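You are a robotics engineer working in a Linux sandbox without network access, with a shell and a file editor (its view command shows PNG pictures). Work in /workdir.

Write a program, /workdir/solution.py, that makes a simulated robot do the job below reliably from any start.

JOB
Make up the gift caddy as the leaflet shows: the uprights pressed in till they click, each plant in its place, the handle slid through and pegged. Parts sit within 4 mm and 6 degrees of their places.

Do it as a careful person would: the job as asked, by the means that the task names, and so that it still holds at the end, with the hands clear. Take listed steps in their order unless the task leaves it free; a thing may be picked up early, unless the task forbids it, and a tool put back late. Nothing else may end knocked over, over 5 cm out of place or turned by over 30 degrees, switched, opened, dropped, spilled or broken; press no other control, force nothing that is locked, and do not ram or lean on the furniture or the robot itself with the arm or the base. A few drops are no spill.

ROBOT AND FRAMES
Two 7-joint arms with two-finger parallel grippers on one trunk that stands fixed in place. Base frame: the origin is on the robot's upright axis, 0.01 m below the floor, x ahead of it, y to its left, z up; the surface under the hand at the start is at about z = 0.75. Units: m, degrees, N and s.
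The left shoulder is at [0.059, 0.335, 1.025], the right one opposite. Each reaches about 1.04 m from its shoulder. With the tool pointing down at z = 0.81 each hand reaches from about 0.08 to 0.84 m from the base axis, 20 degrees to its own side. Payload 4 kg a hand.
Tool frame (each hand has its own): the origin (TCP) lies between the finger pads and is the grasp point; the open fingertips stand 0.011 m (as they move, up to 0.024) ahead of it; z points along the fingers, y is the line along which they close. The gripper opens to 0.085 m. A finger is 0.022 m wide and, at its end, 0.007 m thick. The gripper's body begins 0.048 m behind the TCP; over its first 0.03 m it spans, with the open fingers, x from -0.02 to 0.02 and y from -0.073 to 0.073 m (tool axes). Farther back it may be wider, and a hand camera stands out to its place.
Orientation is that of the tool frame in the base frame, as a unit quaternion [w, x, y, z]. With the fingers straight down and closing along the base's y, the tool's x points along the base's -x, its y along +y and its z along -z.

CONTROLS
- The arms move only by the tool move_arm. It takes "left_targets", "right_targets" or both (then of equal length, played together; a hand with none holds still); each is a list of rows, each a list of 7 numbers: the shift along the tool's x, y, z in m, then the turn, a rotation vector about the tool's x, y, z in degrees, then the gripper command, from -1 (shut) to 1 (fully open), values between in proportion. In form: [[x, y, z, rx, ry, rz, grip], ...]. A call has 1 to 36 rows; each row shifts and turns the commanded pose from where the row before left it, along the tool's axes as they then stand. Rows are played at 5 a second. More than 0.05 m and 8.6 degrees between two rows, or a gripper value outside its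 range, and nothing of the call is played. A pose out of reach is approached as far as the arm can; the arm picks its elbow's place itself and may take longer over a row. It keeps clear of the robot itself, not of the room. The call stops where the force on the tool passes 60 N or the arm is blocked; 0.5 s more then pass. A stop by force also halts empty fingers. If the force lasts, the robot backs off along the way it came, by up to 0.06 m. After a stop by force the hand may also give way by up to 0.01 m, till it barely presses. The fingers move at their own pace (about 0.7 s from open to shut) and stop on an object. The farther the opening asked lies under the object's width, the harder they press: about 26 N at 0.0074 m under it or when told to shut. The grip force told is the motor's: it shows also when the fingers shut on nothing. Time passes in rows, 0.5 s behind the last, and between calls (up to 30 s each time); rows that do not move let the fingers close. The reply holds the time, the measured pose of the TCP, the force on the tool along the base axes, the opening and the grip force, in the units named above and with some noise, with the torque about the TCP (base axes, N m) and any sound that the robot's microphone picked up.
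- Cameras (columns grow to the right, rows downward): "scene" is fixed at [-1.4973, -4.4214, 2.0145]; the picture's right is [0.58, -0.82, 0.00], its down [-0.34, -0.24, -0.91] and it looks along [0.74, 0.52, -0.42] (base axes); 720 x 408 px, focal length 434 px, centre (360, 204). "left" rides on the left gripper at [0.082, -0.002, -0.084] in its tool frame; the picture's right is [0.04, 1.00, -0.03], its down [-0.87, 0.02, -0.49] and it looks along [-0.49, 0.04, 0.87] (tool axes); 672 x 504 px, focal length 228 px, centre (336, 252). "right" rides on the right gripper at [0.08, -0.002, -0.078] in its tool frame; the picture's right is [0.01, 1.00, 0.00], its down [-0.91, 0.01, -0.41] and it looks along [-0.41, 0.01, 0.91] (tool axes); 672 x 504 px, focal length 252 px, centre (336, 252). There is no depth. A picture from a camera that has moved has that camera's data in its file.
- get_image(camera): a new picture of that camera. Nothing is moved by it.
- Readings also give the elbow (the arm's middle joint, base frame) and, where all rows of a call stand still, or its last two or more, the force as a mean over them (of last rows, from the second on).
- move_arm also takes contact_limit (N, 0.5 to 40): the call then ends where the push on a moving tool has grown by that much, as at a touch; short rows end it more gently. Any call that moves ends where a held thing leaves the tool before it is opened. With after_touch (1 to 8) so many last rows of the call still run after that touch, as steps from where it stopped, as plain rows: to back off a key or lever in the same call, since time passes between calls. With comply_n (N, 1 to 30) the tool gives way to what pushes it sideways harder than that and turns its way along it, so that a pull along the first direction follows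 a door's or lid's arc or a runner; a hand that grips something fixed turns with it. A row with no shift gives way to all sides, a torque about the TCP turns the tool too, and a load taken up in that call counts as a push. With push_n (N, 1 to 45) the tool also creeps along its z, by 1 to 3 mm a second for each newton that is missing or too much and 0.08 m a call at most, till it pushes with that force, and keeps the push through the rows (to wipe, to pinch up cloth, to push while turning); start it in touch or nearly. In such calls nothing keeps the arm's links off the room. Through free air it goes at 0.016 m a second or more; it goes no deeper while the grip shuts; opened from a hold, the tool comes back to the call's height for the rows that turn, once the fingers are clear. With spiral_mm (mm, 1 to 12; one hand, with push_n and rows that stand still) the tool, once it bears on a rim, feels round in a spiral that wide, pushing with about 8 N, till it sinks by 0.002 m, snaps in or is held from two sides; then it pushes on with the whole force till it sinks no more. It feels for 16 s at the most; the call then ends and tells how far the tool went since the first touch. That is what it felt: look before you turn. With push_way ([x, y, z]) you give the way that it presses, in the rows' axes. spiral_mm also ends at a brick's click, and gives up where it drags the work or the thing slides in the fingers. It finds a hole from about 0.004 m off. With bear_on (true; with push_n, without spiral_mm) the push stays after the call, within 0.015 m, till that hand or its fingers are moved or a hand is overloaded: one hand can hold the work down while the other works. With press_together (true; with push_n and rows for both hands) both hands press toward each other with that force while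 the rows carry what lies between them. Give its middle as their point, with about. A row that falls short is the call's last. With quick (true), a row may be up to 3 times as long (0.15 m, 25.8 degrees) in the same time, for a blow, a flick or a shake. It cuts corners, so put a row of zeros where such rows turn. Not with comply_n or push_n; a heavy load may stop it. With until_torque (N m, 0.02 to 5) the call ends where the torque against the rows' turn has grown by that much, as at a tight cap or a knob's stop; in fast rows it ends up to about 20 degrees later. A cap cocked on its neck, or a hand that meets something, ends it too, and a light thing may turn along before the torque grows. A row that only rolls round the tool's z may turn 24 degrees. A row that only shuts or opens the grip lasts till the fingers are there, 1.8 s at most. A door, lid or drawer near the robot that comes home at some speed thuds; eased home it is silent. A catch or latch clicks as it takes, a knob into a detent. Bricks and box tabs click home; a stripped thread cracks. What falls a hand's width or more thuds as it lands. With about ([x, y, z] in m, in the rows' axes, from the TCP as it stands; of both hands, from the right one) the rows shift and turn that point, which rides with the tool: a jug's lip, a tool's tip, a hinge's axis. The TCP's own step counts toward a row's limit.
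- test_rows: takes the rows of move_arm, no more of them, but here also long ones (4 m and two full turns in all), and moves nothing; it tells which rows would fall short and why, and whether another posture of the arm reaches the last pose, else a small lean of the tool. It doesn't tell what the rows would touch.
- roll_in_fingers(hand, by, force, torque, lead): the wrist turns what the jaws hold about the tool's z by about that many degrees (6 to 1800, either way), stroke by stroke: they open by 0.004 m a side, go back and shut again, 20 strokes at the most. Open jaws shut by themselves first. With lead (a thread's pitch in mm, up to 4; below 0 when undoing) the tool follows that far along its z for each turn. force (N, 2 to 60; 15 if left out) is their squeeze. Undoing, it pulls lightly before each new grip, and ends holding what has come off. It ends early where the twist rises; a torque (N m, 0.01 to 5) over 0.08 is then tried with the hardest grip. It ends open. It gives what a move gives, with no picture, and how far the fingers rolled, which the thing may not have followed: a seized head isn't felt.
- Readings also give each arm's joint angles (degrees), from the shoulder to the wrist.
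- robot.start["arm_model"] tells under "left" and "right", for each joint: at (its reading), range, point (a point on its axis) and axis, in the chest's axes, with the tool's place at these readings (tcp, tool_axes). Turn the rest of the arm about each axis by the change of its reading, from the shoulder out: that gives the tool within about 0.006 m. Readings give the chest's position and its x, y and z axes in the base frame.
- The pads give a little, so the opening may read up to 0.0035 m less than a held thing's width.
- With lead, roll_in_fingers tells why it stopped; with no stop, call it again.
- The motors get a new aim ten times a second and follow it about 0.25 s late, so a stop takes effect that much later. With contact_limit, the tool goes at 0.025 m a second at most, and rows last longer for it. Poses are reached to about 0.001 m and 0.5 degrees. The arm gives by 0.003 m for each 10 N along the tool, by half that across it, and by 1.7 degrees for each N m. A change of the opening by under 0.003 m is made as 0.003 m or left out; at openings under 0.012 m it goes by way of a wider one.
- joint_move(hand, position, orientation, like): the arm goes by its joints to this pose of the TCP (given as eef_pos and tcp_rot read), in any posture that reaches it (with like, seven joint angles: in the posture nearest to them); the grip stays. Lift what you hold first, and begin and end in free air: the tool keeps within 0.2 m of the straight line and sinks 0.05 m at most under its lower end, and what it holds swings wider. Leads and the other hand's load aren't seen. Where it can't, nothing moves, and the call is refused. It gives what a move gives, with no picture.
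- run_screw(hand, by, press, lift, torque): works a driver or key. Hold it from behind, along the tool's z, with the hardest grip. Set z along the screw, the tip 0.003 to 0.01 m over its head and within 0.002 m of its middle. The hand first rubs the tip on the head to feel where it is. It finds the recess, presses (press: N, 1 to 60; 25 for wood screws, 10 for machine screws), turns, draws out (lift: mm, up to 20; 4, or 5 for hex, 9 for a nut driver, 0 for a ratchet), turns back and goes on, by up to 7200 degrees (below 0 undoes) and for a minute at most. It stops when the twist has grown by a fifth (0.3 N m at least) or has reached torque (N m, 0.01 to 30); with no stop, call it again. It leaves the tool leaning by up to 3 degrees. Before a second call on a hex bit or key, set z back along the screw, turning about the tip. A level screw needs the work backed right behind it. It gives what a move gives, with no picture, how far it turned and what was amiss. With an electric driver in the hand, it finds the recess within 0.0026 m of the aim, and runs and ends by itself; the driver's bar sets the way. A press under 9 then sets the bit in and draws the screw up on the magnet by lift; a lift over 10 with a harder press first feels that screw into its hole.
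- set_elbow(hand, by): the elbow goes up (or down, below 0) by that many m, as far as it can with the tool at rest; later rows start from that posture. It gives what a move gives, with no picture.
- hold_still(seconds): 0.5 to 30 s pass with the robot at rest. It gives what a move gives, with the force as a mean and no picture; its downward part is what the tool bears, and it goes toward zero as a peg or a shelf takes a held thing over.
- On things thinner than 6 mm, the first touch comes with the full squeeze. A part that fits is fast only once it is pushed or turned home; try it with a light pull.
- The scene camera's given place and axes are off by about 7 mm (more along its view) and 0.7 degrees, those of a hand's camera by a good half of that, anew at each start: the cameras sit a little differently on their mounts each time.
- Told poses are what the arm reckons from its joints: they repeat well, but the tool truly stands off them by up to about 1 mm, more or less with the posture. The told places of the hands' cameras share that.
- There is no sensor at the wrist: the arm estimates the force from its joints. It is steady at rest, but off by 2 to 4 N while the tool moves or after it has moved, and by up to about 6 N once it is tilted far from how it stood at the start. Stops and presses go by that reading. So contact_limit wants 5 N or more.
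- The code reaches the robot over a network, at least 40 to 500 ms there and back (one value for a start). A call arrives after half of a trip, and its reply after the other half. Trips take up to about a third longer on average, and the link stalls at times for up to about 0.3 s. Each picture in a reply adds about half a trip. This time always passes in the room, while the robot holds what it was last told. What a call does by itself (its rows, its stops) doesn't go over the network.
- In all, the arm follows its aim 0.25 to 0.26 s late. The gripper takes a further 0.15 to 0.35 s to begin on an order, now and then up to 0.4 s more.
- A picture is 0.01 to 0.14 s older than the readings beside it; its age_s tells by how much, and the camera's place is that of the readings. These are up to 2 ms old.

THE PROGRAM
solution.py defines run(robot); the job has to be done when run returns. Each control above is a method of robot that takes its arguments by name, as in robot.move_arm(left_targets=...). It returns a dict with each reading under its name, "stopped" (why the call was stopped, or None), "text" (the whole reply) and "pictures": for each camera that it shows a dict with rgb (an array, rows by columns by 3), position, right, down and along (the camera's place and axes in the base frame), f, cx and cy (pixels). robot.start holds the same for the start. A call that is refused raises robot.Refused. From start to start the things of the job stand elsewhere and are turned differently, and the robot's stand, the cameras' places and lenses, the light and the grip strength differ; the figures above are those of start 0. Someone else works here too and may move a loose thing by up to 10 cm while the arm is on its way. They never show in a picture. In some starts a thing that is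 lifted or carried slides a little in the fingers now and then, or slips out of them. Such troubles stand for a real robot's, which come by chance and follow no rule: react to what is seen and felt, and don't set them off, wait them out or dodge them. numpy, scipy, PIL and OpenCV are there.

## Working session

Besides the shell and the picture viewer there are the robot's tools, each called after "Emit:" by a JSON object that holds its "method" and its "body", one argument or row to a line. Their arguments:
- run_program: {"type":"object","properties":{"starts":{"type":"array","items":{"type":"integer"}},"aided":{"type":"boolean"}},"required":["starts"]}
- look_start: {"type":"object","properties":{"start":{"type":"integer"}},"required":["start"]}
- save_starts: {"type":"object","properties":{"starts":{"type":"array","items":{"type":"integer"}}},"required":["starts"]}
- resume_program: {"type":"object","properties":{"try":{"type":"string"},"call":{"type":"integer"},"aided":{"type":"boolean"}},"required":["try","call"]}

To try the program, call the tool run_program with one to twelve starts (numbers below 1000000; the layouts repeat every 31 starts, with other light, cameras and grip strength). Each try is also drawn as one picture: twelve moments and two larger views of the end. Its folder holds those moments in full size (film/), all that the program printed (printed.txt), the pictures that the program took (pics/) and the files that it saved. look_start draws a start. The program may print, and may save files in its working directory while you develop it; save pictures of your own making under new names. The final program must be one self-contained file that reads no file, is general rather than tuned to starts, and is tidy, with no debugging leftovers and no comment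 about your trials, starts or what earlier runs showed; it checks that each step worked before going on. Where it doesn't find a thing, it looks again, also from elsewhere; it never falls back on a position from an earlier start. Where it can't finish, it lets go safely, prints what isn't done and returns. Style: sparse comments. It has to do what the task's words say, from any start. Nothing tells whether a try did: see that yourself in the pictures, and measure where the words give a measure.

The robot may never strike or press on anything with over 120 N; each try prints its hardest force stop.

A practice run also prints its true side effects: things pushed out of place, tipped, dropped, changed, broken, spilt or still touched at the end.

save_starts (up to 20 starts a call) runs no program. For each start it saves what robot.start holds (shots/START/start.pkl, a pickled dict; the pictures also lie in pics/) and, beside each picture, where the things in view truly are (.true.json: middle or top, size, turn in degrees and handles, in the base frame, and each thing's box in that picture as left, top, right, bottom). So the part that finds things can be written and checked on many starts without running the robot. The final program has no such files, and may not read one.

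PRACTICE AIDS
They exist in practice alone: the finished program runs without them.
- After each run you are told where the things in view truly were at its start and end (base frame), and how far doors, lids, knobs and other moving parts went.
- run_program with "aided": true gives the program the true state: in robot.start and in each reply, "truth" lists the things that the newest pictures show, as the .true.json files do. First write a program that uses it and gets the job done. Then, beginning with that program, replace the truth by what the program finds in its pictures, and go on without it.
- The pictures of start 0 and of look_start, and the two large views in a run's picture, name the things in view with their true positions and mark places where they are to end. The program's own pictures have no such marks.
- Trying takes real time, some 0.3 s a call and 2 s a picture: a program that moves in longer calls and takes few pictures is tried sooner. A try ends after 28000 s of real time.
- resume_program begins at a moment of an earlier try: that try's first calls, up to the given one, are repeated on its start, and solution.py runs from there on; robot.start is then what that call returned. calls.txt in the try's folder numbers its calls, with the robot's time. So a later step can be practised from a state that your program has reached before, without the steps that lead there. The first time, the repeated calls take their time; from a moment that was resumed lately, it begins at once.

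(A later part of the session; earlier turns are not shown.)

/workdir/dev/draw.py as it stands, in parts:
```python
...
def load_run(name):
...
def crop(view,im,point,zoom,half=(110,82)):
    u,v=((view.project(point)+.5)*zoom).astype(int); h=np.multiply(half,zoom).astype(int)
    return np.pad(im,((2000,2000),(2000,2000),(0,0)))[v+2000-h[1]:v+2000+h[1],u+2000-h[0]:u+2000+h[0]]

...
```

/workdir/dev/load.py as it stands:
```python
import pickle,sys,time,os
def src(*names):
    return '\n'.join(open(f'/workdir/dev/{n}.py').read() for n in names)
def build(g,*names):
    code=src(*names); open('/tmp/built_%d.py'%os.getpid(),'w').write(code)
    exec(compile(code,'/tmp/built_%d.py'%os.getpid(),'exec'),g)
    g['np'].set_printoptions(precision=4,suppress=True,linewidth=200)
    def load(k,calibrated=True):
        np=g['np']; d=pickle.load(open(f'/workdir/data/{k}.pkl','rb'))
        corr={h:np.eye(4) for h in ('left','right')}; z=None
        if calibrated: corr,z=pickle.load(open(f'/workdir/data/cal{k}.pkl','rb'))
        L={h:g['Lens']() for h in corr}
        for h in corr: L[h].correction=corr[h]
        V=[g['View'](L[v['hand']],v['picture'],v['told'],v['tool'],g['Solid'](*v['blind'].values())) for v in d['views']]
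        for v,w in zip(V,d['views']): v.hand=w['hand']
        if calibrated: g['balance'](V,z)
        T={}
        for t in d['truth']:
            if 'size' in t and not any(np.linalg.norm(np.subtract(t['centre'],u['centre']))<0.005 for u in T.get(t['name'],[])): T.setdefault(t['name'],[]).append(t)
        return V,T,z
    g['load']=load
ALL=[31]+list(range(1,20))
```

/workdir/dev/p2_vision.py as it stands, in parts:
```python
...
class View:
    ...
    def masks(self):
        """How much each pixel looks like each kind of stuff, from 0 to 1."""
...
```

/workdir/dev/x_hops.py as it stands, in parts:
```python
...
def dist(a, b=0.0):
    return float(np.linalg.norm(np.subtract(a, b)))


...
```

Emit:
{"method": "run_program", "body": {
  "starts": [41,44,45,62,65,68,69,70,71,74,78,79],
  "aided": true
}}

```text
start 41: the program ran to its end; ended at 1649 s after 856 calls; force stops 0; side effects: none; picture: runs/041_start41/film.png
truly, at the start (base frame, m): plant caddy middle [0.687, -0.124, 0.768], turned -84.0 degrees; mini heather middle [0.546, 0.281, 0.821], turned 6.0 degrees; mini cyclamen middle [0.882, 0.236, 0.809], turned -84.0 degrees; mini heather middle [0.483, 0.123, 0.818], turned 136.0 degrees; mini heather middle [0.729, 0.332, 0.818], turned -112.0 degrees; mini cyclamen middle [0.649, 0.057, 0.809], turned -143.0 degrees; mini heather middle [0.666, 0.195, 0.821], turned 105.0 degrees; handle peg middle [0.717, -0.382, 0.77], turned -146.0 degrees; handle peg middle [0.776, -0.388, 0.77], turned 88.0 degrees; handle bar middle [0.552, -0.156, 0.757], turned -87.0 degrees; handle upright middle [0.634, -0.372, 0.851], turned 88.0 degrees; handle upright middle [0.631, -0.441, 0.851], turned 88.0 degrees
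truly, at the end (base frame, m): plant caddy middle [0.687, -0.125, 0.768], turned -84.0 degrees; mini heather middle [0.633, -0.057, 0.827], turned 1.0 degrees; mini cyclamen middle [0.64, -0.131, 0.816], turned -82.0 degrees; mini heather middle [0.726, -0.048, 0.824], turned 98.0 degrees; mini heather middle [0.649, -0.203, 0.824], turned 177.0 degrees; mini cyclamen middle [0.734, -0.118, 0.816], turned -149.0 degrees; mini heather middle [0.74, -0.191, 0.827], turned 129.0 degrees; handle peg middle [0.702, -0.265, 0.927], turned -50.0 degrees; handle peg middle [0.671, 0.016, 0.927], turned 124.0 degrees; handle bar middle [0.687, -0.124, 0.922], turned -84.0 degrees; handle upright middle [0.7, -0.244, 0.853], turned 96.0 degrees; handle upright middle [0.674, -0.005, 0.853], turned 96.0 degrees; baby pumpkin middle [0.483, 0.645, 0.765], turned 75.0 degrees; card punnet right front ear middle [0.511, 0.813, 0.748], turned to 0.0 degrees (shut 90.0, open 0.0)
truly, parts that move: card punnet right inner wall turns from 90 (shut) to 0 (open) degrees: -0 at the start, -0 to -0 on the way, -0 at the end; card punnet right front ear turns from 90 (shut) to 0 (open) degrees: 0 at the start, 0 to 0 on the way, 0 at the end; card punnet right outer wall turns from 90 (shut) to 0 (open) degrees: 0 at the start, 0 to 0 on the way, 0 at the end; card punnet front wall turns from 90 (shut) to 0 (open) degrees: -0 at the start, -0 to -0 on the way, -0 at the end; card punnet right wall top turns from 90 (shut) to 0 (open) degrees: -0 at the start, -0 to -0 on the way, -0 at the end
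Setback: the red cyclamen slipped out of the fingers
Setback: the red cyclamen slipped out of the fingers
Setback: the red cyclamen slipped out of the fingers
Setback: the red cyclamen slipped out of the fingers
The gift caddy is made up.

start 44: the program ran to its end; ended at 1045 s after 497 calls; force stops 0; side effects: none; picture: runs/041_start44/film.png
truly, at the start (base frame, m): plant caddy middle [0.536, -0.241, 0.768], turned -113.0 degrees; mini heather middle [0.569, 0.238, 0.818], turned -118.0 degrees; mini cyclamen middle [0.463, 0.226, 0.808], turned 142.0 degrees; mini heather middle [0.542, 0.085, 0.816], turned 164.0 degrees; mini heather middle [0.442, -0.003, 0.816], turned -78.0 degrees; mini cyclamen middle [0.463, 0.082, 0.808], turned -38.0 degrees; mini heather middle [0.657, 0.052, 0.818], turned 130.0 degrees; handle peg middle [0.548, -0.712, 0.77], turned -66.0 degrees; handle peg middle [0.419, -0.488, 0.77], turned -62.0 degrees; handle bar middle [0.368, -0.243, 0.758], turned -94.0 degrees; handle upright middle [0.571, -0.5, 0.848], turned 89.0 degrees; handle upright middle [0.57, -0.566, 0.848], turned 89.0 degrees; parts holder middle [0.57, -0.577, 0.761], turned -91.0 degrees
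truly, at the end (base frame, m): plant caddy middle [0.536, -0.241, 0.768], turned -113.0 degrees; mini heather middle [0.521, -0.16, 0.825], turned -171.0 degrees; mini cyclamen middle [0.496, -0.225, 0.814], turned 148.0 degrees; mini heather middle [0.467, -0.286, 0.822], turned 91.0 degrees; mini heather middle [0.606, -0.197, 0.822], turned -113.0 degrees; mini cyclamen middle [0.578, -0.257, 0.814], turned -75.0 degrees; mini heather middle [0.549, -0.323, 0.825], turned 47.0 degrees; handle peg middle [0.589, -0.116, 0.92], turned -89.0 degrees; handle peg middle [0.483, -0.366, 0.92], turned -55.0 degrees; handle bar middle [0.536, -0.241, 0.915], turned 67.0 degrees; handle upright middle [0.581, -0.136, 0.85], turned 67.0 degrees; handle upright middle [0.491, -0.347, 0.85], turned 67.0 degrees; baby pumpkin middle [0.459, 0.589, 0.766], turned 11.0 degrees; card punnet right front ear middle [0.483, 0.733, 0.749], turned to 0.0 degrees (shut 90.0, open 0.0); card punnet front wall middle [0.487, 0.856, 0.749], turned to -0.0 degrees (shut 90.0, open 0.0); card punnet right wall top middle [0.56, 0.693, 0.749], turned to -0.0 degrees (shut 90.0, open 0.0)
truly, parts that move: card punnet right inner wall turns from 90 (shut) to 0 (open) degrees: -0 at the start, -0 to -0 on the way, -0 at the end; card punnet right front ear turns from 90 (shut) to 0 (open) degrees: 0 at the start, 0 to 0 on the way, 0 at the end; card punnet front wall turns from 90 (shut) to 0 (open) degrees: -0 at the start, -0 to -0 on the way, -0 at the end; card punnet right wall top turns from 90 (shut) to 0 (open) degrees: -0 at the start, -0 to -0 on the way, -0 at the end; card punnet right outer wall turns from 90 (shut) to 0 (open) degrees: 0 at the start, 0 to 0 on the way, 0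 at the end
The gift caddy is made up.

start 45: the program ran to its end; ended at 987 s after 501 calls; force stops 0; side effects: none; picture: runs/041_start45/film.png
truly, at the start (base frame, m): plant caddy middle [0.691, -0.283, 0.762], turned -72.0 degrees; mini heather middle [0.783, -0.054, 0.81], turned -23.0 degrees; mini cyclamen middle [0.708, 0.156, 0.799], turned -114.0 degrees; mini heather middle [0.561, -0.072, 0.807], turned -100.0 degrees; mini heather middle [0.582, 0.154, 0.807], turned 102.0 degrees; mini cyclamen middle [0.547, 0.05, 0.799], turned -85.0 degrees; mini heather middle [0.759, 0.058, 0.81], turned -121.0 degrees; handle peg middle [0.511, -0.38, 0.764], turned -97.0 degrees; handle peg middle [0.7, -0.546, 0.764], turned 39.0 degrees; handle bar middle [0.502, -0.123, 0.753], turned 90.0 degrees; handle upright middle [0.623, -0.516, 0.837], turned 91.0 degrees; handle upright middle [0.624, -0.578, 0.837], turned 91.0 degrees; parts holder middle [0.624, -0.588, 0.756], turned -89.0 degrees
truly, at the end (base frame, m): plant caddy middle [0.691, -0.283, 0.762], turned -72.0 degrees; mini heather middle [0.75, -0.332, 0.815], turned -95.0 degrees; mini cyclamen middle [0.65, -0.294, 0.805], turned -156.0 degrees; mini heather middle [0.71, -0.209, 0.813], turned -141.0 degrees; mini heather middle [0.67, -0.356, 0.813], turned 43.0 degrees; mini cyclamen middle [0.729, -0.27, 0.805], turned -126.0 degrees; mini heather middle [0.63, -0.233, 0.815], turned -89.0 degrees; handle peg middle [0.652, -0.161, 0.905], turned -34.0 degrees; handle bar middle [0.691, -0.283, 0.901], turned 108.0 degrees; handle upright middle [0.658, -0.18, 0.839], turned 107.0 degrees; handle upright middle [0.724, -0.386, 0.839], turned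 108.0 degrees
truly, parts that move: card punnet right front ear turns from 90 (shut) to 0 (open) degrees: 0 at the start, 0 to 0 on the way, 0 at the end; card punnet right inner wall turns from 90 (shut) to 0 (open) degrees: -0 at the start, -0 to -0 on the way, -0 at the end; card punnet right wall top turns from 90 (shut) to 0 (open) degrees: -0 at the start, -0 to -0 on the way, -0 at the end
The gift caddy is made up.

start 62: the program ran to its end; ended at 968 s after 525 calls; force stops 0; side effects: none; picture: runs/041_start62/film.png
truly, at the start (base frame, m): plant caddy middle [0.673, -0.03, 0.771], turned 96.0 degrees; mini heather middle [0.742, 0.311, 0.822], turned 46.0 degrees; mini cyclamen middle [0.424, 0.185, 0.811], turned -143.0 degrees; mini heather middle [0.659, 0.146, 0.819], turned 153.0 degrees; mini heather middle [0.671, 0.461, 0.819], turned -86.0 degrees; mini cyclamen middle [0.532, 0.06, 0.811], turned 18.0 degrees; mini heather middle [0.499, 0.13, 0.822], turned 113.0 degrees; handle peg middle [0.45, -0.329, 0.772], turned -77.0 degrees; handle peg middle [0.806, -0.195, 0.772], turned 1.0 degrees; handle bar middle [0.445, -0.108, 0.76], turned -83.0 degrees; handle upright middle [0.621, -0.217, 0.851], turned 102.0 degrees; handle upright middle [0.635, -0.283, 0.851], turned 102.0 degrees; parts holder middle [0.637, -0.293, 0.763], turned -78.0 degrees
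truly, at the end (base frame, m): plant caddy middle [0.673, -0.03, 0.771], turned 96.0 degrees; mini heather middle [0.727, -0.094, 0.828], turned 35.0 degrees; mini cyclamen middle [0.63, -0.034, 0.817], turned -167.0 degrees; mini heather middle [0.635, -0.106, 0.825], turned 144.0 degrees; mini heather middle [0.712, 0.043, 0.825], turned -111.0 degrees; mini cyclamen middle [0.718, -0.027, 0.817], turned -7.0 degrees; mini heather middle [0.621, 0.035, 0.828], turned 75.0 degrees; handle peg middle [0.659, 0.106, 0.925], turned -71.0 degrees; handle peg middle [0.687, -0.167, 0.925], turned 37.0 degrees; handle bar middle [0.673, -0.031, 0.92], turned -84.0 degrees; handle upright middle [0.685, -0.146, 0.853], turned 96.0 degrees; handle upright middle [0.661, 0.086, 0.853], turned 96.0 degrees; baby pumpkin middle [0.507, 0.74, 0.769], turned 117.0 degrees; corner cap middle [0.55, -0.953, 0.866], turned -88.0 degrees
truly, parts that move: card punnet right inner wall turns from 90 (shut) to 0 (open) degrees: -0 at the start, -0 to -0 on the way, -0 at the end; card punnet right front ear turns from 90 (shut) to 0 (open) degrees: 0 at the start, 0 to 0 on the way, 0 at the end
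The gift caddy is made up.

start 65: the program ran to its end; ended at 2074 s after 964 calls; force stops 0; side effects: none; picture: runs/041_start65/film.png
truly, at the start (base frame, m): plant caddy middle [0.734, -0.163, 0.766], turned 89.0 degrees; mini heather middle [0.577, -0.23, 0.818], turned -30.0 degrees; mini cyclamen middle [0.539, 0.067, 0.807], turned -176.0 degrees; mini heather middle [0.787, 0.115, 0.815], turned 59.0 degrees; mini heather middle [0.724, 0.224, 0.815], turned -171.0 degrees; mini cyclamen middle [0.585, -0.014, 0.807], turned -49.0 degrees; mini heather middle [0.66, 0.022, 0.818], turned -120.0 degrees; handle peg middle [0.732, -0.423, 0.768], turned 46.0 degrees; handle peg middle [0.56, -0.381, 0.768], turned 33.0 degrees; handle bar middle [0.519, -0.2, 0.756], turned -83.0 degrees; handle upright middle [0.641, -0.42, 0.848], turned 99.0 degrees; handle upright middle [0.652, -0.487, 0.848], turned 99.0 degrees
truly, at the end (base frame, m): plant caddy middle [0.735, -0.163, 0.766], turned 89.0 degrees; mini heather middle [0.779, -0.235, 0.825], turned -3.0 degrees; mini cyclamen middle [0.689, -0.161, 0.813], turned -168.0 degrees; mini heather middle [0.687, -0.233, 0.822], turned -46.0 degrees; mini heather middle [0.784, -0.093, 0.822], turned -149.0 degrees; mini cyclamen middle [0.782, -0.164, 0.813], turned -83.0 degrees; mini heather middle [0.69, -0.091, 0.825], turned -138.0 degrees; handle peg middle [0.738, -0.025, 0.923], turned 31.0 degrees; handle bar middle [0.735, -0.165, 0.918], turned -91.0 degrees; handle upright middle [0.738, -0.044, 0.851], turned 89.0 degrees; handle upright middle [0.732, -0.282, 0.851], turned 89.0 degrees; baby pumpkin middle [0.461, 0.616, 0.764], turned 99.0 degrees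; card punnet right front ear middle [0.479, 0.763, 0.747], turned to 0.0 degrees (shut 90.0, open 0.0); card punnet front wall middle [0.466, 0.885, 0.747], turned to -0.0 degrees (shut 90.0, open 0.0)
truly, parts that move: card punnet right front ear turns from 90 (shut) to 0 (open) degrees: 0 at the start, 0 to 0 on the way, 0 at the end; card punnet front wall turns from 90 (shut) to 0 (open) degrees: -0 at the start, -0 to -0 on the way, -0 at the end; card punnet right inner wall turns from 90 (shut) to 0 (open) degrees: -0 at the start, -0 to -0 on the way, -0 at the end; card punnet right wall top turns from 90 (shut) to 0 (open) degrees: -0 at the start, -0 to -0 on the way, -0 at the end; card punnet right outer wall turns from 90 (shut) to 0 (open) degrees: 0 at the start, 0 to 0 on the way, 0 at the end; card punnet right back ear turns from 90 (shut) to 0 (open) degrees: -0 at the start, -0 to -0 on the way, -0 at the end
Setback: the red cyclamen doesn't go in
Setback: the red cyclamen has turned in the fingers
Setback: the red cyclamen doesn't go in
Setback: the red cyclamen has turned in the fingers
Setback: the red cyclamen didn't hold
Setback: the red cyclamen is gone from its place
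Setback: the peg isn't in its seat
The gift caddy is made up.

start 68: the program ran to its end; ended at 1068 s after 560 calls; force stops 0; side effects: none; picture: runs/041_start68/film.png
truly, at the start (base frame, m): plant caddy middle [0.64, -0.187, 0.753], turned 134.0 degrees; mini heather middle [0.613, 0.13, 0.805], turned -142.0 degrees; mini cyclamen middle [0.627, 0.264, 0.794], turned -149.0 degrees; mini heather middle [0.645, 0.013, 0.802], turned -165.0 degrees; mini heather middle [0.776, 0.147, 0.802], turned -36.0 degrees; mini cyclamen middle [0.537, 0.282, 0.794], turned 156.0 degrees; mini heather middle [0.528, 0.11, 0.805], turned -31.0 degrees; handle peg middle [0.671, -0.492, 0.754], turned 137.0 degrees; handle peg middle [0.463, -0.374, 0.754], turned -4.0 degrees; handle bar middle [0.452, -0.188, 0.742], turned -96.0 degrees; handle upright middle [0.552, -0.388, 0.835], turned 100.0 degrees; handle upright middle [0.564, -0.456, 0.835], turned 100.0 degrees; parts holder middle [0.566, -0.466, 0.745], turned -80.0 degrees
truly, at the end (base frame, m): plant caddy middle [0.641, -0.187, 0.753], turned 135.0 degrees; mini heather middle [0.557, -0.17, 0.811], turned -128.0 degrees; mini cyclamen middle [0.675, -0.153, 0.8], turned 152.0 degrees; mini heather middle [0.622, -0.103, 0.808], turned -119.0 degrees; mini heather middle [0.658, -0.273, 0.808], turned -98.0 degrees; mini cyclamen middle [0.606, -0.22, 0.8], turned -149.0 degrees; mini heather middle [0.726, -0.207, 0.811], turned -62.0 degrees; handle peg middle [0.541, -0.085, 0.911], turned -19.0 degrees; handle bar middle [0.64, -0.186, 0.906], turned -46.0 degrees; handle upright middle [0.556, -0.101, 0.838], turned 135.0 degrees; handle upright middle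 [0.725, -0.273, 0.838], turned 134.0 degrees
truly, parts that move: card punnet right front ear turns from 90 (shut) to 0 (open) degrees: 0 at the start, 0 to 0 on the way, 0 at the end; card punnet right inner wall turns from 90 (shut) to 0 (open) degrees: -0 at the start, -0 to -0 on the way, -0 at the end; card punnet right outer wall turns from 90 (shut) to 0 (open) degrees: 0 at the start, 0 to 0 on the way, 0 at the end; card punnet right wall top turns from 90 (shut) to 0 (open) degrees: -0 at the start, -0 to -0 on the way, -0 at the end
Setback: the red cyclamen didn't hold
The gift caddy is made up.

start 69: the program ran to its end; ended at 1510 s after 734 calls; force stops 0; side effects: none; picture: runs/041_start69/film.png
truly, at the start (base frame, m): plant caddy middle [0.724, -0.287, 0.754], turned -91.0 degrees; mini heather middle [0.777, 0.186, 0.805], turned -177.0 degrees; mini cyclamen middle [0.571, 0.05, 0.794], turned -55.0 degrees; mini heather middle [0.607, 0.158, 0.802], turned 173.0 degrees; mini heather middle [0.72, 0.089, 0.802], turned -114.0 degrees; mini cyclamen middle [0.825, -0.018, 0.794], turned 103.0 degrees; mini heather middle [0.67, -0.089, 0.805], turned 114.0 degrees; handle peg middle [0.587, -0.71, 0.756], turned -159.0 degrees; handle peg middle [0.644, -0.525, 0.756], turned 54.0 degrees; handle bar middle [0.566, -0.3, 0.744], turned -83.0 degrees; handle upright middle [0.736, -0.475, 0.835], turned 82.0 degrees; handle upright middle [0.73, -0.542, 0.835], turned 84.0 degrees
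truly, at the end (base frame, m): plant caddy middle [0.724, -0.287, 0.754], turned -91.0 degrees; mini heather middle [0.679, -0.216, 0.811], turned -143.0 degrees; mini cyclamen middle [0.768, -0.288, 0.8], turned -114.0 degrees; mini heather middle [0.773, -0.219, 0.809], turned 151.0 degrees; mini heather middle [0.63, -0.069, 0.802], turned -90.0 degrees; mini cyclamen middle [0.707, -0.051, 0.762], turned 133.0 degrees; mini heather middle [0.767, -0.357, 0.811], turned 97.0 degrees; handle peg middle [0.587, -0.71, 0.756], turned -159.0 degrees; handle peg middle [0.644, -0.525, 0.756], turned 54.0 degrees; handle bar middle [0.566, -0.3, 0.744], turned -83.0 degrees; handle upright middle [0.727, -0.171, 0.837], turned 89.0 degrees; handle upright middle [0.722, -0.404, 0.837], turned 89.0 degrees
truly, parts that move: card punnet right front ear turns from 90 (shut) to 0 (open) degrees: 0 at the start, 0 to 0 on the way, 0 at the end; card punnet right inner wall turns from 90 (shut) to 0 (open) degrees: -0 at the start, -0 to -0 on the way, -0 at the end; card punnet right wall top turns from 90 (shut) to 0 (open) degrees: -0 at the start, -0 to -0 on the way, -0 at the end
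Setback: the red cyclamen slipped out of the fingers
Setback: the white heather has turned in the fingers
Setback: reaching round the red cyclamen: something is in the way
Setback: the red cyclamen: out of reach
Setback: reaching round the red cyclamen: something is in the way
Setback: reaching round the red cyclamen: something is in the way
Not in place: red cyclamen (step 3), red cyclamen (step 4), white heather (step 4), handle (step 5), peg (step 6), peg (step 6)

start 70: the program ran to its end; ended at 859 s after 496 calls; force stops 0; side effects: none; picture: runs/041_start70/film.png
truly, at the start (base frame, m): plant caddy middle [0.568, -0.139, 0.75], turned -83.0 degrees; mini heather middle [0.631, 0.057, 0.8], turned -45.0 degrees; mini cyclamen middle [0.527, 0.342, 0.789], turned 71.0 degrees; mini heather middle [0.559, 0.045, 0.797], turned 40.0 degrees; mini heather middle [0.748, 0.23, 0.797], turned -6.0 degrees; mini cyclamen middle [0.584, 0.203, 0.789], turned -59.0 degrees; mini heather middle [0.437, 0.266, 0.8], turned 21.0 degrees; handle peg middle [0.68, -0.322, 0.752], turned 147.0 degrees; handle peg middle [0.709, -0.239, 0.752], turned 132.0 degrees; handle bar middle [0.436, -0.118, 0.74], turned -85.0 degrees; handle upright middle [0.545, -0.396, 0.829], turned 83.0 degrees; handle upright middle [0.536, -0.461, 0.829], turned 83.0 degrees; parts holder middle [0.535, -0.471, 0.743], turned -97.0 degrees
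truly, at the end (base frame, m): plant caddy middle [0.568, -0.139, 0.75], turned -83.0 degrees; mini heather middle [0.621, -0.202, 0.806], turned -128.0 degrees; mini cyclamen middle [0.524, -0.144, 0.796], turned -11.0 degrees; mini heather middle [0.604, -0.065, 0.804], turned -118.0 degrees; mini heather middle [0.535, -0.212, 0.804], turned -42.0 degrees; mini cyclamen middle [0.613, -0.133, 0.796], turned -83.0 degrees; mini heather middle [0.514, -0.076, 0.806], turned -62.0 degrees; handle peg middle [0.585, -0.272, 0.901], turned 155.0 degrees; handle peg middle [0.55, -0.006, 0.901], turned -161.0 degrees; handle bar middle [0.568, -0.139, 0.896], turned -83.0 degrees; handle upright middle [0.583, -0.252, 0.831], turned 97.0 degrees; handle upright middle [0.554, -0.025, 0.831], turned 97.0 degrees; baby pumpkin middle [0.489, 0.691, 0.749], turned 60.0 degrees; card punnet right inner wall middle [0.507, 0.768, 0.732], turned to -0.0 degrees (shut 90.0, open 0.0); card punnet right wall top middle [0.505, 0.797, 0.732], turned to -0.0 degrees (shut 90.0, open 0.0); card punnet right outer wall middle [0.503, 0.827, 0.732], turned to 0.0 degrees (shut 90.0, open 0.0)
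truly, parts that move: card punnet right inner wall turns from 90 (shut) to 0 (open) degrees: -0 at the start, -0 to -0 on the way, -0 at the end; card punnet right front ear turns from 90 (shut) to 0 (open) degrees: 0 at the start, 0 to 0 on the way, 0 at the end; card punnet right wall top turns from 90 (shut) to 0 (open) degrees: -0 at the start, -0 to -0 on the way, -0 at the end; card punnet right outer wall turns from 90 (shut) to 0 (open) degrees: 0 at the start, 0 to 0 on the way, 0 at the end
The gift caddy is made up.

start 71: the program ran to its end; ended at 1362 s after 726 calls; force stops 0; side effects: none; picture: runs/041_start71/film.png
truly, at the start (base frame, m): plant caddy middle [0.655, -0.126, 0.753], turned 94.0 degrees; mini heather middle [0.686, 0.151, 0.805], turned 75.0 degrees; mini cyclamen middle [0.494, 0.12, 0.794], turned 71.0 degrees; mini heather middle [0.598, 0.111, 0.802], turned 154.0 degrees; mini heather middle [0.633, 0.321, 0.802], turned 177.0 degrees; mini cyclamen middle [0.69, 0.057, 0.794], turned -81.0 degrees; mini heather middle [0.719, 0.262, 0.805], turned 178.0 degrees; handle peg middle [0.53, -0.53, 0.754], turned 10.0 degrees; handle peg middle [0.607, -0.373, 0.754], turned -66.0 degrees; handle bar middle [0.49, -0.135, 0.742], turned -86.0 degrees; handle upright middle [0.713, -0.327, 0.835], turned 89.0 degrees; handle upright middle [0.711, -0.396, 0.835], turned 89.0 degrees; parts holder middle [0.711, -0.406, 0.745], turned -91.0 degrees
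truly, at the end (base frame, m): plant caddy middle [0.655, -0.126, 0.753], turned 94.0 degrees; mini heather middle [0.705, -0.195, 0.811], turned -33.0 degrees; mini cyclamen middle [0.701, -0.123, 0.8], turned 14.0 degrees; mini heather middle [0.697, -0.052, 0.808], turned 129.0 degrees; mini heather middle [0.613, -0.2, 0.808], turned 123.0 degrees; mini cyclamen middle [0.609, -0.128, 0.8], turned -79.0 degrees; mini heather middle [0.604, -0.056, 0.811], turned -155.0 degrees; handle peg middle [0.665, -0.267, 0.91], turned 29.0 degrees; handle peg middle [0.646, 0.014, 0.91], turned -32.0 degrees; handle bar middle [0.655, -0.126, 0.906], turned -86.0 degrees; handle upright middle [0.663, -0.246, 0.837], turned 94.0 degrees; handle upright middle [0.647, -0.007, 0.837], turned 94.0 degrees; baby pumpkin middle [0.479, 0.677, 0.75], turned 20.0 degrees; card punnet right front ear middle [0.513, 0.829, 0.733], turned to 0.0 degrees (shut 90.0, open 0.0)
truly, parts that move: card punnet right front ear turns from 90 (shut) to 0 (open) degrees: 0 at the start, 0 to 0 on the way, 0 at the end; card punnet right inner wall turns from 90 (shut) to 0 (open) degrees: -0 at the start, -0 to -0 on the way, -0 at the end; card punnet right outer wall turns from 90 (shut) to 0 (open) degrees: 0 at the start, 0 to 0 on the way, 0 at the end
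Setback: the purple heather slipped out of the fingers
Setback: the handle is gone from its place
Setback: the handle slipped out of the fingers
The gift caddy is made up.

start 74: the program ran to its end; ended at 978 s after 511 calls; force stops 0; side effects: none; picture: runs/041_start74/film.png
truly, at the start (base frame, m): plant caddy middle [0.561, -0.303, 0.758], turned 15.0 degrees; mini heather middle [0.564, -0.122, 0.804], turned -41.0 degrees; mini cyclamen middle [0.474, 0.079, 0.794], turned -13.0 degrees; mini heather middle [0.763, -0.011, 0.802], turned -8.0 degrees; mini heather middle [0.698, -0.072, 0.802], turned 160.0 degrees; mini cyclamen middle [0.567, -0.008, 0.794], turned -99.0 degrees; mini heather middle [0.423, 0.207, 0.804], turned -117.0 degrees; handle peg middle [0.519, -0.452, 0.759], turned 75.0 degrees; handle peg middle [0.658, -0.539, 0.759], turned 24.0 degrees; handle bar middle [0.391, -0.203, 0.749], turned -98.0 degrees; handle upright middle [0.422, -0.491, 0.831], turned 80.0 degrees; handle upright middle [0.413, -0.551, 0.831], turned 82.0 degrees; parts holder middle [0.412, -0.561, 0.752], turned -98.0 degrees
truly, at the end (base frame, m): plant caddy middle [0.568, -0.301, 0.758], turned 16.0 degrees; mini heather middle [0.517, -0.359, 0.81], turned -41.0 degrees; mini cyclamen middle [0.556, -0.262, 0.8], turned -43.0 degrees; mini heather middle [0.495, -0.28, 0.807], turned -147.0 degrees; mini heather middle [0.638, -0.325, 0.807], turned 161.0 degrees; mini cyclamen middle [0.578, -0.34, 0.8], turned -128.0 degrees; mini heather middle [0.618, -0.243, 0.81], turned -177.0 degrees; handle peg middle [0.446, -0.335, 0.897], turned 151.0 degrees; handle peg middle [0.686, -0.269, 0.897], turned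 55.0 degrees; handle bar middle [0.567, -0.302, 0.893], turned -165.0 degrees; handle upright middle [0.466, -0.33, 0.833], turned 15.0 degrees; handle upright middle [0.669, -0.273, 0.833], turned -165.0 degrees; parts holder middle [0.411, -0.561, 0.752], turned -98.0 degrees; baby pumpkin middle [0.49, 0.567, 0.758], turned 99.0 degrees; card punnet right front ear middle [0.526, 0.683, 0.741], turned to 0.0 degrees (shut 90.0, open 0.0); card punnet front wall middle [0.535, 0.806, 0.741], turned to -0.0 degrees (shut 90.0, open 0.0)
truly, parts that move: card punnet right inner wall turns from 90 (shut) to 0 (open) degrees: -0 at the start, -0 to -0 on the way, -0 at the end; card punnet right front ear turns from 90 (shut) to 0 (open) degrees: 0 at the start, 0 to 0 on the way, 0 at the end; card punnet right wall top turns from 90 (shut) to 0 (open) degrees: -0 at the start, -0 to -0 on the way, -0 at the end; card punnet front wall turns from 90 (shut) to 0 (open) degrees: -0 at the start, -0 to -0 on the way, -0 at the end; card punnet right back ear turns from 90 (shut) to 0 (open) degrees: -0 at the start, -0 to -0 on the way, -0 at the end; card punnet right outer wall turns from 90 (shut) to 0 (open) degrees: 0 at the start, 0 to 0 on the way, 0 at the end
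The gift caddy is made up.

start 78: the program ran to its end; ended at 1567 s after 678 calls; force stops 0; side effects: none; picture: runs/041_start78/film.png
truly, at the start (base frame, m): plant caddy middle [0.634, -0.137, 0.757], turned -102.0 degrees; mini heather middle [0.721, 0.253, 0.808], turned 37.0 degrees; mini cyclamen middle [0.822, 0.11, 0.797], turned 165.0 degrees; mini heather middle [0.465, 0.287, 0.805], turned 156.0 degrees; mini heather middle [0.488, -0.004, 0.805], turned -93.0 degrees; mini cyclamen middle [0.563, 0.268, 0.797], turned 51.0 degrees; mini heather middle [0.619, 0.092, 0.808], turned -138.0 degrees; handle peg middle [0.405, -0.434, 0.758], turned -89.0 degrees; handle peg middle [0.748, -0.285, 0.758], turned -43.0 degrees; handle bar middle [0.463, -0.217, 0.746], turned 78.0 degrees; handle upright middle [0.591, -0.323, 0.838], turned 67.0 degrees; handle upright middle [0.564, -0.386, 0.838], turned 67.0 degrees; parts holder middle [0.56, -0.395, 0.749], turned -113.0 degrees; leaflet middle [0.921, -0.205, 0.859], turned -98.0 degrees
truly, at the end (base frame, m): plant caddy middle [0.634, -0.138, 0.757], turned -101.0 degrees; mini heather middle [0.603, -0.06, 0.815], turned 10.0 degrees; mini cyclamen middle [0.591, -0.129, 0.803], turned 75.0 degrees; mini heather middle [0.573, -0.199, 0.812], turned 130.0 degrees; mini heather middle [0.692, -0.078, 0.812], turned -136.0 degrees; mini cyclamen middle [0.678, -0.147, 0.803], turned 55.0 degrees; mini heather middle [0.666, -0.218, 0.815], turned 106.0 degrees; handle peg middle [0.683, -0.773, 0.744], turned 101.0 degrees; handle peg middle [0.662, -0.002, 0.913], turned -39.0 degrees; handle bar middle [0.634, -0.138, 0.908], turned -102.0 degrees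; handle upright middle [0.657, -0.022, 0.84], turned 78.0 degrees; handle upright middle [0.611, -0.254, 0.84], turned 78.0 degrees; corner cap middle [0.437, -1.03, 0.849], turned -95.0 degrees
truly, parts that move: card punnet right front ear turns from 90 (shut) to 0 (open) degrees: 0 at the start, 0 to 0 on the way, 0 at the end; card punnet right inner wall turns from 90 (shut) to 0 (open) degrees: -0 at the start, -0 to -0 on the way, -0 at the end; card punnet right wall top turns from 90 (shut) to 0 (open) degrees: -0 at the start, -0 to -0 on the way, -0 at the end
Setback: the white heather slipped out of the fingers
Setback: the peg slipped out of the fingers
Setback: the peg: out of reach
Setback: the peg: out of reach
Setback: the peg: out of reach
Setback: the peg: out of reach
Setback: the peg: out of reach
Not in place: peg (step 6)

start 79: the program ran to its end; ended at 946 s after 535 calls; force stops 0; side effects: none; picture: runs/041_start79/film.png
truly, at the start (base frame, m): plant caddy middle [0.639, -0.117, 0.75], turned 3.0 degrees; mini heather middle [0.77, 0.221, 0.799], turned 45.0 degrees; mini cyclamen middle [0.472, 0.192, 0.788], turned 92.0 degrees; mini heather middle [0.537, 0.266, 0.796], turned -154.0 degrees; mini heather middle [0.553, 0.119, 0.796], turned -79.0 degrees; mini cyclamen middle [0.709, 0.07, 0.788], turned -52.0 degrees; mini heather middle [0.583, 0.025, 0.799], turned 138.0 degrees; handle peg middle [0.548, -0.415, 0.751], turned -66.0 degrees; handle peg middle [0.644, -0.54, 0.751], turned 154.0 degrees; handle bar middle [0.447, -0.195, 0.74], turned -90.0 degrees; handle upright middle [0.703, -0.349, 0.827], turned 82.0 degrees; handle upright middle [0.694, -0.412, 0.827], turned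 82.0 degrees; parts holder middle [0.693, -0.422, 0.743], turned -98.0 degrees
truly, at the end (base frame, m): plant caddy middle [0.639, -0.117, 0.75], turned 3.0 degrees; mini heather middle [0.704, -0.072, 0.804], turned 33.0 degrees; mini cyclamen middle [0.642, -0.161, 0.794], turned 50.0 degrees; mini heather middle [0.569, -0.077, 0.802], turned -157.0 degrees; mini heather middle [0.709, -0.156, 0.802], turned -90.0 degrees; mini cyclamen middle [0.637, -0.074, 0.794], turned -63.0 degrees; mini heather middle [0.575, -0.165, 0.804], turned 156.0 degrees; handle peg middle [0.506, -0.123, 0.897], turned -98.0 degrees; handle bar middle [0.637, -0.117, 0.892], turned 3.0 degrees; handle upright middle [0.75, -0.111, 0.829], turned 3.0 degrees; handle upright middle [0.528, -0.123, 0.829], turned -177.0 degrees; baby pumpkin middle [0.518, 0.713, 0.749], turned 66.0 degrees
truly, parts that move: card punnet right front ear turns from 90 (shut) to 0 (open) degrees: 0 at the start, 0 to 0 on the way, 0 at the end; card punnet right inner wall turns from 90 (shut) to 0 (open) degrees: -0 at the start, -0 to -0 on the way, -0 at the end; card punnet right wall top turns from 90 (shut) to 0 (open) degrees: -0 at the start, -0 to -0 on the way, -0 at the end
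Setback: drawing back: left hand out of reach, approached as far as the arm can: row 6 (row 6: joint 4, 6 at its end (1 is at the shoulder); short by 0.012 m and 1.0 degrees)
The gift caddy is made up.
```

```bash
cd /workdir; awk '$1>=180' runs/041_start69/log.txt | grep -v "refit caddy\|check upright\| off \|found wood\|found red" | cut -c1-175 | head -90
```

```text
188 352  * move_arm None snap [(0.0, 30.3)]
188 352 push 15 None [1.4 -2.0 14.4] ['snap'] [3.9 -0.4 -1.6]
191 355 PLAN right purple heather [669.9 -88.2] w53 lean 50 short 0 worth 5.3 seat [68.0 44.0 6.0]
200 375 feel False -0.5672 [-0.4 -0.2 -2.2]
206 382 grip 53.6 54.65 19.2
219 403 watch left [-174.6 219.8 107.2]
219 403 in hand purple heather q1.00 d [1.8 -1.8 -0.6] [-1.5 -0.9 0.6] err [0.5 -0.4 -0.5] tilt 0
219 403 miss [-2.0 3.3] 150.2
224 409 poise [-0.4 -0.3 0.1]
225 411 feel False 4.367 [0.9 -0.5 6.3]
225 411 down 0.1742
230 417 check purple heather 1 1
230 417 PLAN right red cyclamen [571.3 50.1] w53 lean 24 short 0 worth 5.8 seat [0.0 44.0 6.0]
240 439 feel False -0.7969 [-1.6 0.2 1.1]
246 445 grip 53.3 54.65 19.5
257 460 poise [-0.1 0.6 0.4]
258 464 feel True 5.865 [-0.9 -0.5 2.0]
258 464 down 1.468
263 469 check red cyclamen 0.9198 1
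263 469 PLAN right white heather [606.8 158.6] w53 lean 24 short 0 worth 5.4 seat [-68.0 44.0 6.0]
272 487 feel False 0.5138 [-0.3 1.5 0.6]
279 495 grip 52.5 54.65 23.1
291 512 poise [-0.5 0.2 0.6]
292 516 feel False 5.691 [0.4 -1.3 6.7]
292 516 down 1.18
297 522 check white heather 0.5159 1
297 522 PLAN left purple heather [776.8 185.9] w53 lean 65 short 0 worth 3.7 seat [-68.0 -44.0 6.0]
308 545 feel False -0.4079 [1.2 -0.2 -1.8]
310 549  * move_arm stopped in row 2 (left hand): the held thing left the tool; the commanded pose is now the  None [(58.8, 0.7)]
315 554 grip 50.4 54.65 24.3
330 584 watch right [-47.0 -209.0 82.2]
330 584 in hand purple heather q0.87 d [-0.7 -0.3 0.6] [-0.1 1.1 0.4] err [-0.1 -0.2 -0.0] tilt 0
330 584 miss [-0.3 -0.6] 151.4
335 590 poise [-0.6 -0.3 -0.0]
336 593 feel False 3.969 [-2.8 -1.1 5.6]
336 593 down 0.05055
341 598 check purple heather 0.999 0.6615
341 598 PLAN right white heather [720.0 89.7] w53 lean -36 short 0 worth 6.0 seat [68.0 -44.0 6.0]
354 627 feel False 0.1775 [-2.9 1.8 0.3]
361 635 grip 47.3 54.65 19.2
373 653 poise [-0.3 -0.2 0.3]
374 657 feel True 4.387 [0.3 1.9 1.5]
374 657 down 0.09669
379 664 check white heather 0.8342 1
379 664 PLAN right red cyclamen [825.1 -17.0] w53 lean 36 short 0 worth 6.1 None
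388 680 feel False -0.1689 [1.0 0.9 -0.3]
395 687 grip 50.7 54.65 22.7
397 691  * joint_move stopped (right hand): the held thing left the tool; the commanded pose is now the measured None [(45.2, 0.0)]
398 692 TROUBLE the red cyclamen slipped out of the fingers
442 784 check white heather 0.7212 3.117
442 784 check red cyclamen 0.5557 4.069
442 784 askew red cyclamen 0.7373 0.857
442 784 check purple heather 0.9859 4.913
442 784 check purple heather 0.988 9.52
442 784 check white heather 0.7103 7.5
442 784 askew white heather 0.7316 0.7716
442 784 potted seat [0.0 44.0 6.0] 0.7574
442 784 potted seat [0.0 -44.0 6.0] 0.2063
442 784 potted seat [68.0 -44.0 6.0] 0.8151
442 784 askew white heather 0.6839 0.7716
442 784 found plant [7.6 7.6 7.6 7.5 5.9 4.7 4.7 4.5]
442 784 stray red cyclamen q1.00 d [0.0 0.0 0.0] [0.0 0.0 0.0] err [-1.2 0.8 2.1] tilt 83
442 784 found plant [7.4 5.3 5.3 5.0 4.8 4.8 4.6 4.5]
442 784 stray white heather q1.00 d [0.0 0.0 0.0] [0.0 0.0 0.0] err [-1.0 4.6 1.9] tilt 0
442 784 found plant [5.5 5.5 4.5 4.0 3.8 3.7 3.7 3.5]
442 784 stray red cyclamen q1.00 d [0.0 0.0 0.0] [0.0 0.0 0.0] err [-11.8 1.7 18.5] tilt 0
442 784 PLAN right white heather [679.1 -370.3] w53 lean 0 short 0 worth 5.9 None
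452 835 feel False -0.4815 [1.8 0.0 -0.5]
455 840  * move_arm stopped in row 2 (right hand): the held thing left the tool; the commanded pose is now the None [(54.1, 0.1)]
460 845 grip 44.5 54.65 23.8
473 872 watch left [-96.9 55.9 83.8]
473 872 in hand white heather q0.65 d [1.0 12.5 -1.0] [8.9 -1.3 -0.0] err [0.9 4.1 0.9] tilt 14
473 872 miss [-0.4 -12.8] 149.3
473 872 TROUBLE the white heather has turned in the fingers
493 913 check white heather 1 0.7244
493 913 askew white heather 0.6056 0.5053
493 913 check purple heather 1 1.722
493 913 check purple heather 0.9917 2.785
493 913 PLAN right white heather [506.6 -519.4] w53 lean 0 short 0 worth 6.2 None
503 943 watch left [12.8 167.2 64.8]
503 943 in hand white heather q0.73 d [2.5 0.1 -4.6] [3.5 1.1 0.2] err [0.2 0.7 -0.4] tilt 6
503 943 miss [-3.1 0.1] 145.4
508 951 poise [-0.1 0.1 0.2]
509 952 feel True 4.654 [-1.7 -0.8 1.6]
509 952 down 0.4998
555 1042 check white heather 0.6621 4.203
555 1042 askew white heather 0.6196 0.5854
555 1042 check purple heather 0.9941 6.111
555 1042 check purple heather 0.9835 9.081
555 1042 found plant [6.5]
```

```bash
cd /workdir; grep -n "PLAN.*peg" runs/041_start78/log.txt | head -3; awk '/PLAN.*peg/{c++} c>=2' runs/041_start78/log.txt | grep -v "refit caddy\|check upright\| off \|found wood\|check .*heather\|check red" | cut -c1-175 | head -30
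```

```text
141:397 770 PLAN left peg [404.1 -433.5] w16 lean 35 short 0 worth 5.2 seat [-133.0 0.0 148.8]
163:459 918 PLAN right peg [746.8 -284.5] w16 lean 45 short 0 worth 4.9 seat [-133.0 0.0 148.8]
459 918 PLAN right peg [746.8 -284.5] w16 lean 45 short 0 worth 4.9 seat [-133.0 0.0 148.8]
464 968 refit peg q1.00 d [0.9 -0.5 0.0] [-0.0 0.0 -0.0] err [-0.3 0.0 0.7] tilt 0
467 972 refit peg q1.00 d [0.2 -0.3 0.1] [-0.0 0.0 -0.0] err [-0.1 -0.3 0.8] tilt 0
469 975 feel False -0.008267 [0.6 -1.3 0.3]
470 977 grip 15.8 16.7 35.8
480 998 watch left [-129.0 18.8 49.8]
480 998 check handle q0.95 d [-0.3 -0.5 -0.6] [-0.1 -0.1 -0.2] err [-0.8 0.8 -0.2] tilt 0
480 998 in hand peg q0.92 d [-0.3 -0.2 -0.4] [0.1 0.2 0.0] err [-1.3 -0.4 0.0] tilt 1
480 998 miss [0.3 -0.8] 60.32
485 1002 check handle q0.94 d [0.3 0.1 -0.2] [-0.0 -0.1 -0.1] err [-0.5 0.9 -0.4] tilt 0
485 1002 in hand peg q0.92 d [0.2 -0.0 -0.4] [-0.2 0.1 -0.0] err [-0.1 -0.2 0.1] tilt 0
485 1002 miss [0.3 0.3] 39.63
489 1008 poise [0.6 0.0 0.3]
490 1010 feel False 4.45 [-1.7 0.0 4.6]
490 1010 down 0.04951
497 1023 watch right [-80.0 -27.5 111.7]
497 1023 check handle q0.96 d [0.1 0.3 -0.6] [-0.0 -0.0 -0.4] err [-0.2 0.5 -1.0] tilt 0
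497 1023 check peg q0.91 d [-0.2 0.3 -1.1] [0.0 -0.1 -0.0] err [-0.2 0.8 -1.7] tilt 0
497 1023 TROUBLE the peg: out of reach
515 1080 travel refused: it found no way there; nothing moved
516 1080 travel refused: it found no way there; nothing moved
517 1080 travel refused: it found no way there; nothing moved
517 1080 TROUBLE no way for the right hand
540 1134 check handle q0.93 d [-0.5 0.4 1.4] [0.2 0.3 0.2] err [-1.1 0.5 0.2] tilt 0
540 1134 check peg q0.93 d [0.8 0.2 0.5] [-0.1 -0.5 -0.0] err [-0.3 0.8 -1.2] tilt 0
540 1134 found red [2.2]
540 1134 TROUBLE the peg: out of reach
584 1262 check handle q0.90 d [0.0 0.1 -0.1] [-0.0 0.1 0.0] err [-0.9 0.5 0.1] tilt 0
584 1262 check peg q0.86 d [0.8 0.3 -0.1] [0.1 0.2 0.0] err [-0.2 0.8 -1.4] tilt 0
584 1262 found red [1.2]
```

```bash
cd /workdir/dev; cat p2_vision.py; cat mont.py; cat > t_m.py <<'E'
from load import *
from mont import mont
build(globals(),'p1_geom','p2_vision','p2b_parts','p3_arm','p4_scene','draw')
R=load_run(sys.argv[1]); n=int(sys.argv[2]); K=[k for k in R if k<=n][-13:]; V=[R[k] for k in K]; S=V[-1].scene
V=sorted(V,key=lambda v:dist(v.eye,S.caddy.middle))[:4]; ims=[]
for v in V:
    z=2.2; P=S.caddy.middle+0.04*Z
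    ims.append(crop(v,cv2.resize(v.rgb,None,fx=z,fy=z),P,z,(100,75)))
    M=np.stack([v.masks['plant'],v.masks['green'],v.masks['bench']],-1)+v.masks['pale'][...,None]*0.5
    ims.append(crop(v,cv2.resize((M.clip(0,1)*255).astype(np.uint8),None,fx=z,fy=z),P,z,(100,75)))
cv2.imwrite('/tmp/m.png',np.vstack([np.hstack(ims[:4]),np.hstack(ims[4:])])[...,::-1])
E
python t_m.py 041_start69 442
```

```text
# ---------------------------------------------------------------- pictures

class Lens:
    """What is learnt about a hand camera: the error of its mount, its colour cast and the bench's brightness."""

    def __init__(self):
        self.correction, self.cast = np.eye(4), np.zeros(3, np.float32)


def ramp(x, low, high):
    return np.clip((x - low) / (high - low), 0, 1).astype(np.float32)


def tones(rgb):
    """Redness and blueness against green, and brightness, all as logarithms."""
    c = np.log(rgb.astype(np.float32) + 4)
    return np.stack([c[..., 0] - c[..., 1], c[..., 2] - c[..., 1], c.mean(-1)], -1)


class View:
    """A picture with its camera. `blind` is what of the robot may stand in its way."""

    def __init__(self, lens, picture, told, tool, blind):
        self.lens, self.told, self.tool, self.blind = lens, told, tool, blind
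        self.rgb = np.asarray(picture["rgb"], np.uint8)
        self.f, self.centre = float(picture["f"]), np.array([picture["cx"], picture["cy"]]) - 0.5
        self.size = np.array(self.rgb.shape[1::-1])

    @property
    def camera(self):
        return self.told @ self.lens.correction

    @property
    def eye(self):
        return self.camera[:3, 3]

    def project(self, points):
        q = carry(inv(self.camera), points)
        return np.where(q[..., 2:] > 0.02, q[..., :2] / np.maximum(q[..., 2:], 0.02) * self.f + self.centre, -999.0)

    def rays(self, pixels):
        flat = (pixels - self.centre) / self.f
        return unit(np.concatenate([flat, np.ones_like(flat[..., :1])], -1)) @ self.camera[:3, :3].T

    def on_level(self, pixels, z):
        rays = self.rays(pixels)
        return self.eye + rays * (z - self.eye[2]) / np.minimum(rays[..., 2:], -1e-3)

    def framed(self, pixels, margin=3):
        return ((pixels > margin) & (pixels < self.size - 1 - margin)).all(-1)

    @cached_property
    def clear(self):
        """1 where the robot is not in the picture."""
        u, v = np.meshgrid(*(np.arange(1.5, n, 4) for n in self.size))
        free = ~self.blind.hides(self.eye, self.on_level(np.stack([u, v], -1), 0.7), 0.002)
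        return cv2.erode(cv2.resize(free.astype(np.float32), tuple(self.size)), np.ones((3, 3)))

    @cached_property
    def smooth(self):
        return cv2.GaussianBlur(self.rgb.astype(np.float32), (0, 0), 0.7)

    @cached_property
    def masks(self):
        """How much each pixel looks like each kind of stuff, from 0 to 1."""
        a, b, light = np.moveaxis(tones(self.smooth) - self.lens.cast, -1, 0)
        gloom = cv2.morphologyEx(light, cv2.MORPH_OPEN, np.ones((7, 7)))
        lit = ramp(light, -1.2, -0.9)
        red = ramp(a, 0.38, 0.55) * ramp(a - b, 0.25, 0.4) * lit
        wood = ramp(a - b, 0.1, 0.2) * ramp(a, -0.05, 0.03) * lit * (1 - red)
        green = ramp(-a, 0.06, 0.13) * ramp(-b, -0.03, 0.03) * ramp(gloom, -1.1, -0.8)
        bench = ramp(b - a, 0.08, 0.16) * ramp(b, -0.03, 0.03) * ramp(gloom, -0.65, -0.4)
        pale = ramp(np.hypot(a, b), 0.13, 0.08) * ramp(gloom, -0.4, -0.2)
        bloom = ramp(a, 0.15, 0.3) * ramp(b, -0.02, 0.1)
        plant = np.maximum(ramp(gloom, -0.45, -0.7) * (1 - wood) * (1 - green), np.maximum(red, bloom))
        return dict(red=red, wood=wood, green=green, bench=bench, pale=pale, plant=plant, paper=pale * ramp(light, 0.15, 0.35))


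def sample(image, pixels):
    flat = np.reshape(pixels, (-1, 2)).astype(np.float32)
    maps = np.pad(flat, ((0, 1024 - len(flat) % 1024), (0, 0))).reshape(-1, 1024, 2)
    values = cv2.remap(image, maps, None, cv2.INTER_LINEAR).reshape((-1,) + image.shape[2:])
    return values[:len(flat)].reshape(np.shape(pixels)[:-1] + image.shape[2:])


def ground(low, high, step, z):
    """A grid of points on a level; x runs down its rows."""
    x, y = np.meshgrid(np.arange(low[0], high[0], step), np.arange(low[1], high[1], step), indexing="ij")
    return np.stack([x, y, np.full_like(x, z)], -1)


def crossing(eyes, rays):
    """The points nearest to bundles of rays (axis -2 runs over a bundle)."""
    across = np.eye(3) - rays[..., :, None] * rays[..., None, :]
    return np.linalg.solve(across.sum(-3) + 1e-9 * np.eye(3), (across @ eyes[..., None]).sum(-3))[..., 0]


BENCH, WIDE, WALL = ((0.28, -0.85), (0.96, 0.58)), ((0.24, -0.95), (1.04, 0.75)), 1.04


def balance(views, table):
    """Finds each camera's cast from the palest things, and its brightness from the bench."""
    for lens in dict.fromkeys(v.lens for v in views):
        own = [v for v in views if v.lens is lens]
        pixels = np.concatenate([cv2.blur(v.rgb, (3, 3))[::4, ::4].reshape(-1, 3) for v in own])
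        pale = tones(pixels[pixels.max(1) < 250])
        pale = pale[pale[:, 2] > np.percentile(pale[:, 2], 93)]
        grid = ground((0.42, -0.65), (0.8, 0.4), 0.01, table)
        bench = np.concatenate([sample(v.rgb, v.project(grid))[sample(v.clear, v.project(grid)) > 0.9] for v in own])
        bench = tones(bench) - np.median(pale, 0) * (1, 1, 0)
        blue = bench[:, 1] - bench[:, 0] >= np.percentile(bench[:, 1] - bench[:, 0], 55)
        lens.cast = np.r_[np.median(pale, 0)[:2], np.median(bench[blue, 2])].astype(np.float32)
import sys
from PIL import Image, ImageDraw
def mont(files,out,cols=3,rot=180,w=640,labels=None):
    ims=[Image.open(f).convert('RGB') if isinstance(f,str) else Image.fromarray(f) for f in files]
    h=int(w*ims[0].height/ims[0].width)
    rows=(len(ims)+cols-1)//cols
    M=Image.new('RGB',(cols*w,rows*h))
    for i,im in enumerate(ims):
        im=im.rotate(rot).resize((w,h),Image.LANCZOS)
        ImageDraw.Draw(im).text((5,5),(labels[i] if labels else files[i] if isinstance(files[i],str) else str(i)),fill=(255,255,0))
        M.paste(im,((i%cols)*w,(i//cols)*h))
    M.save(out)
if __name__=='__main__':
    mont(sys.argv[4:],sys.argv[1],int(sys.argv[2]),w=int(sys.argv[3]))
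```

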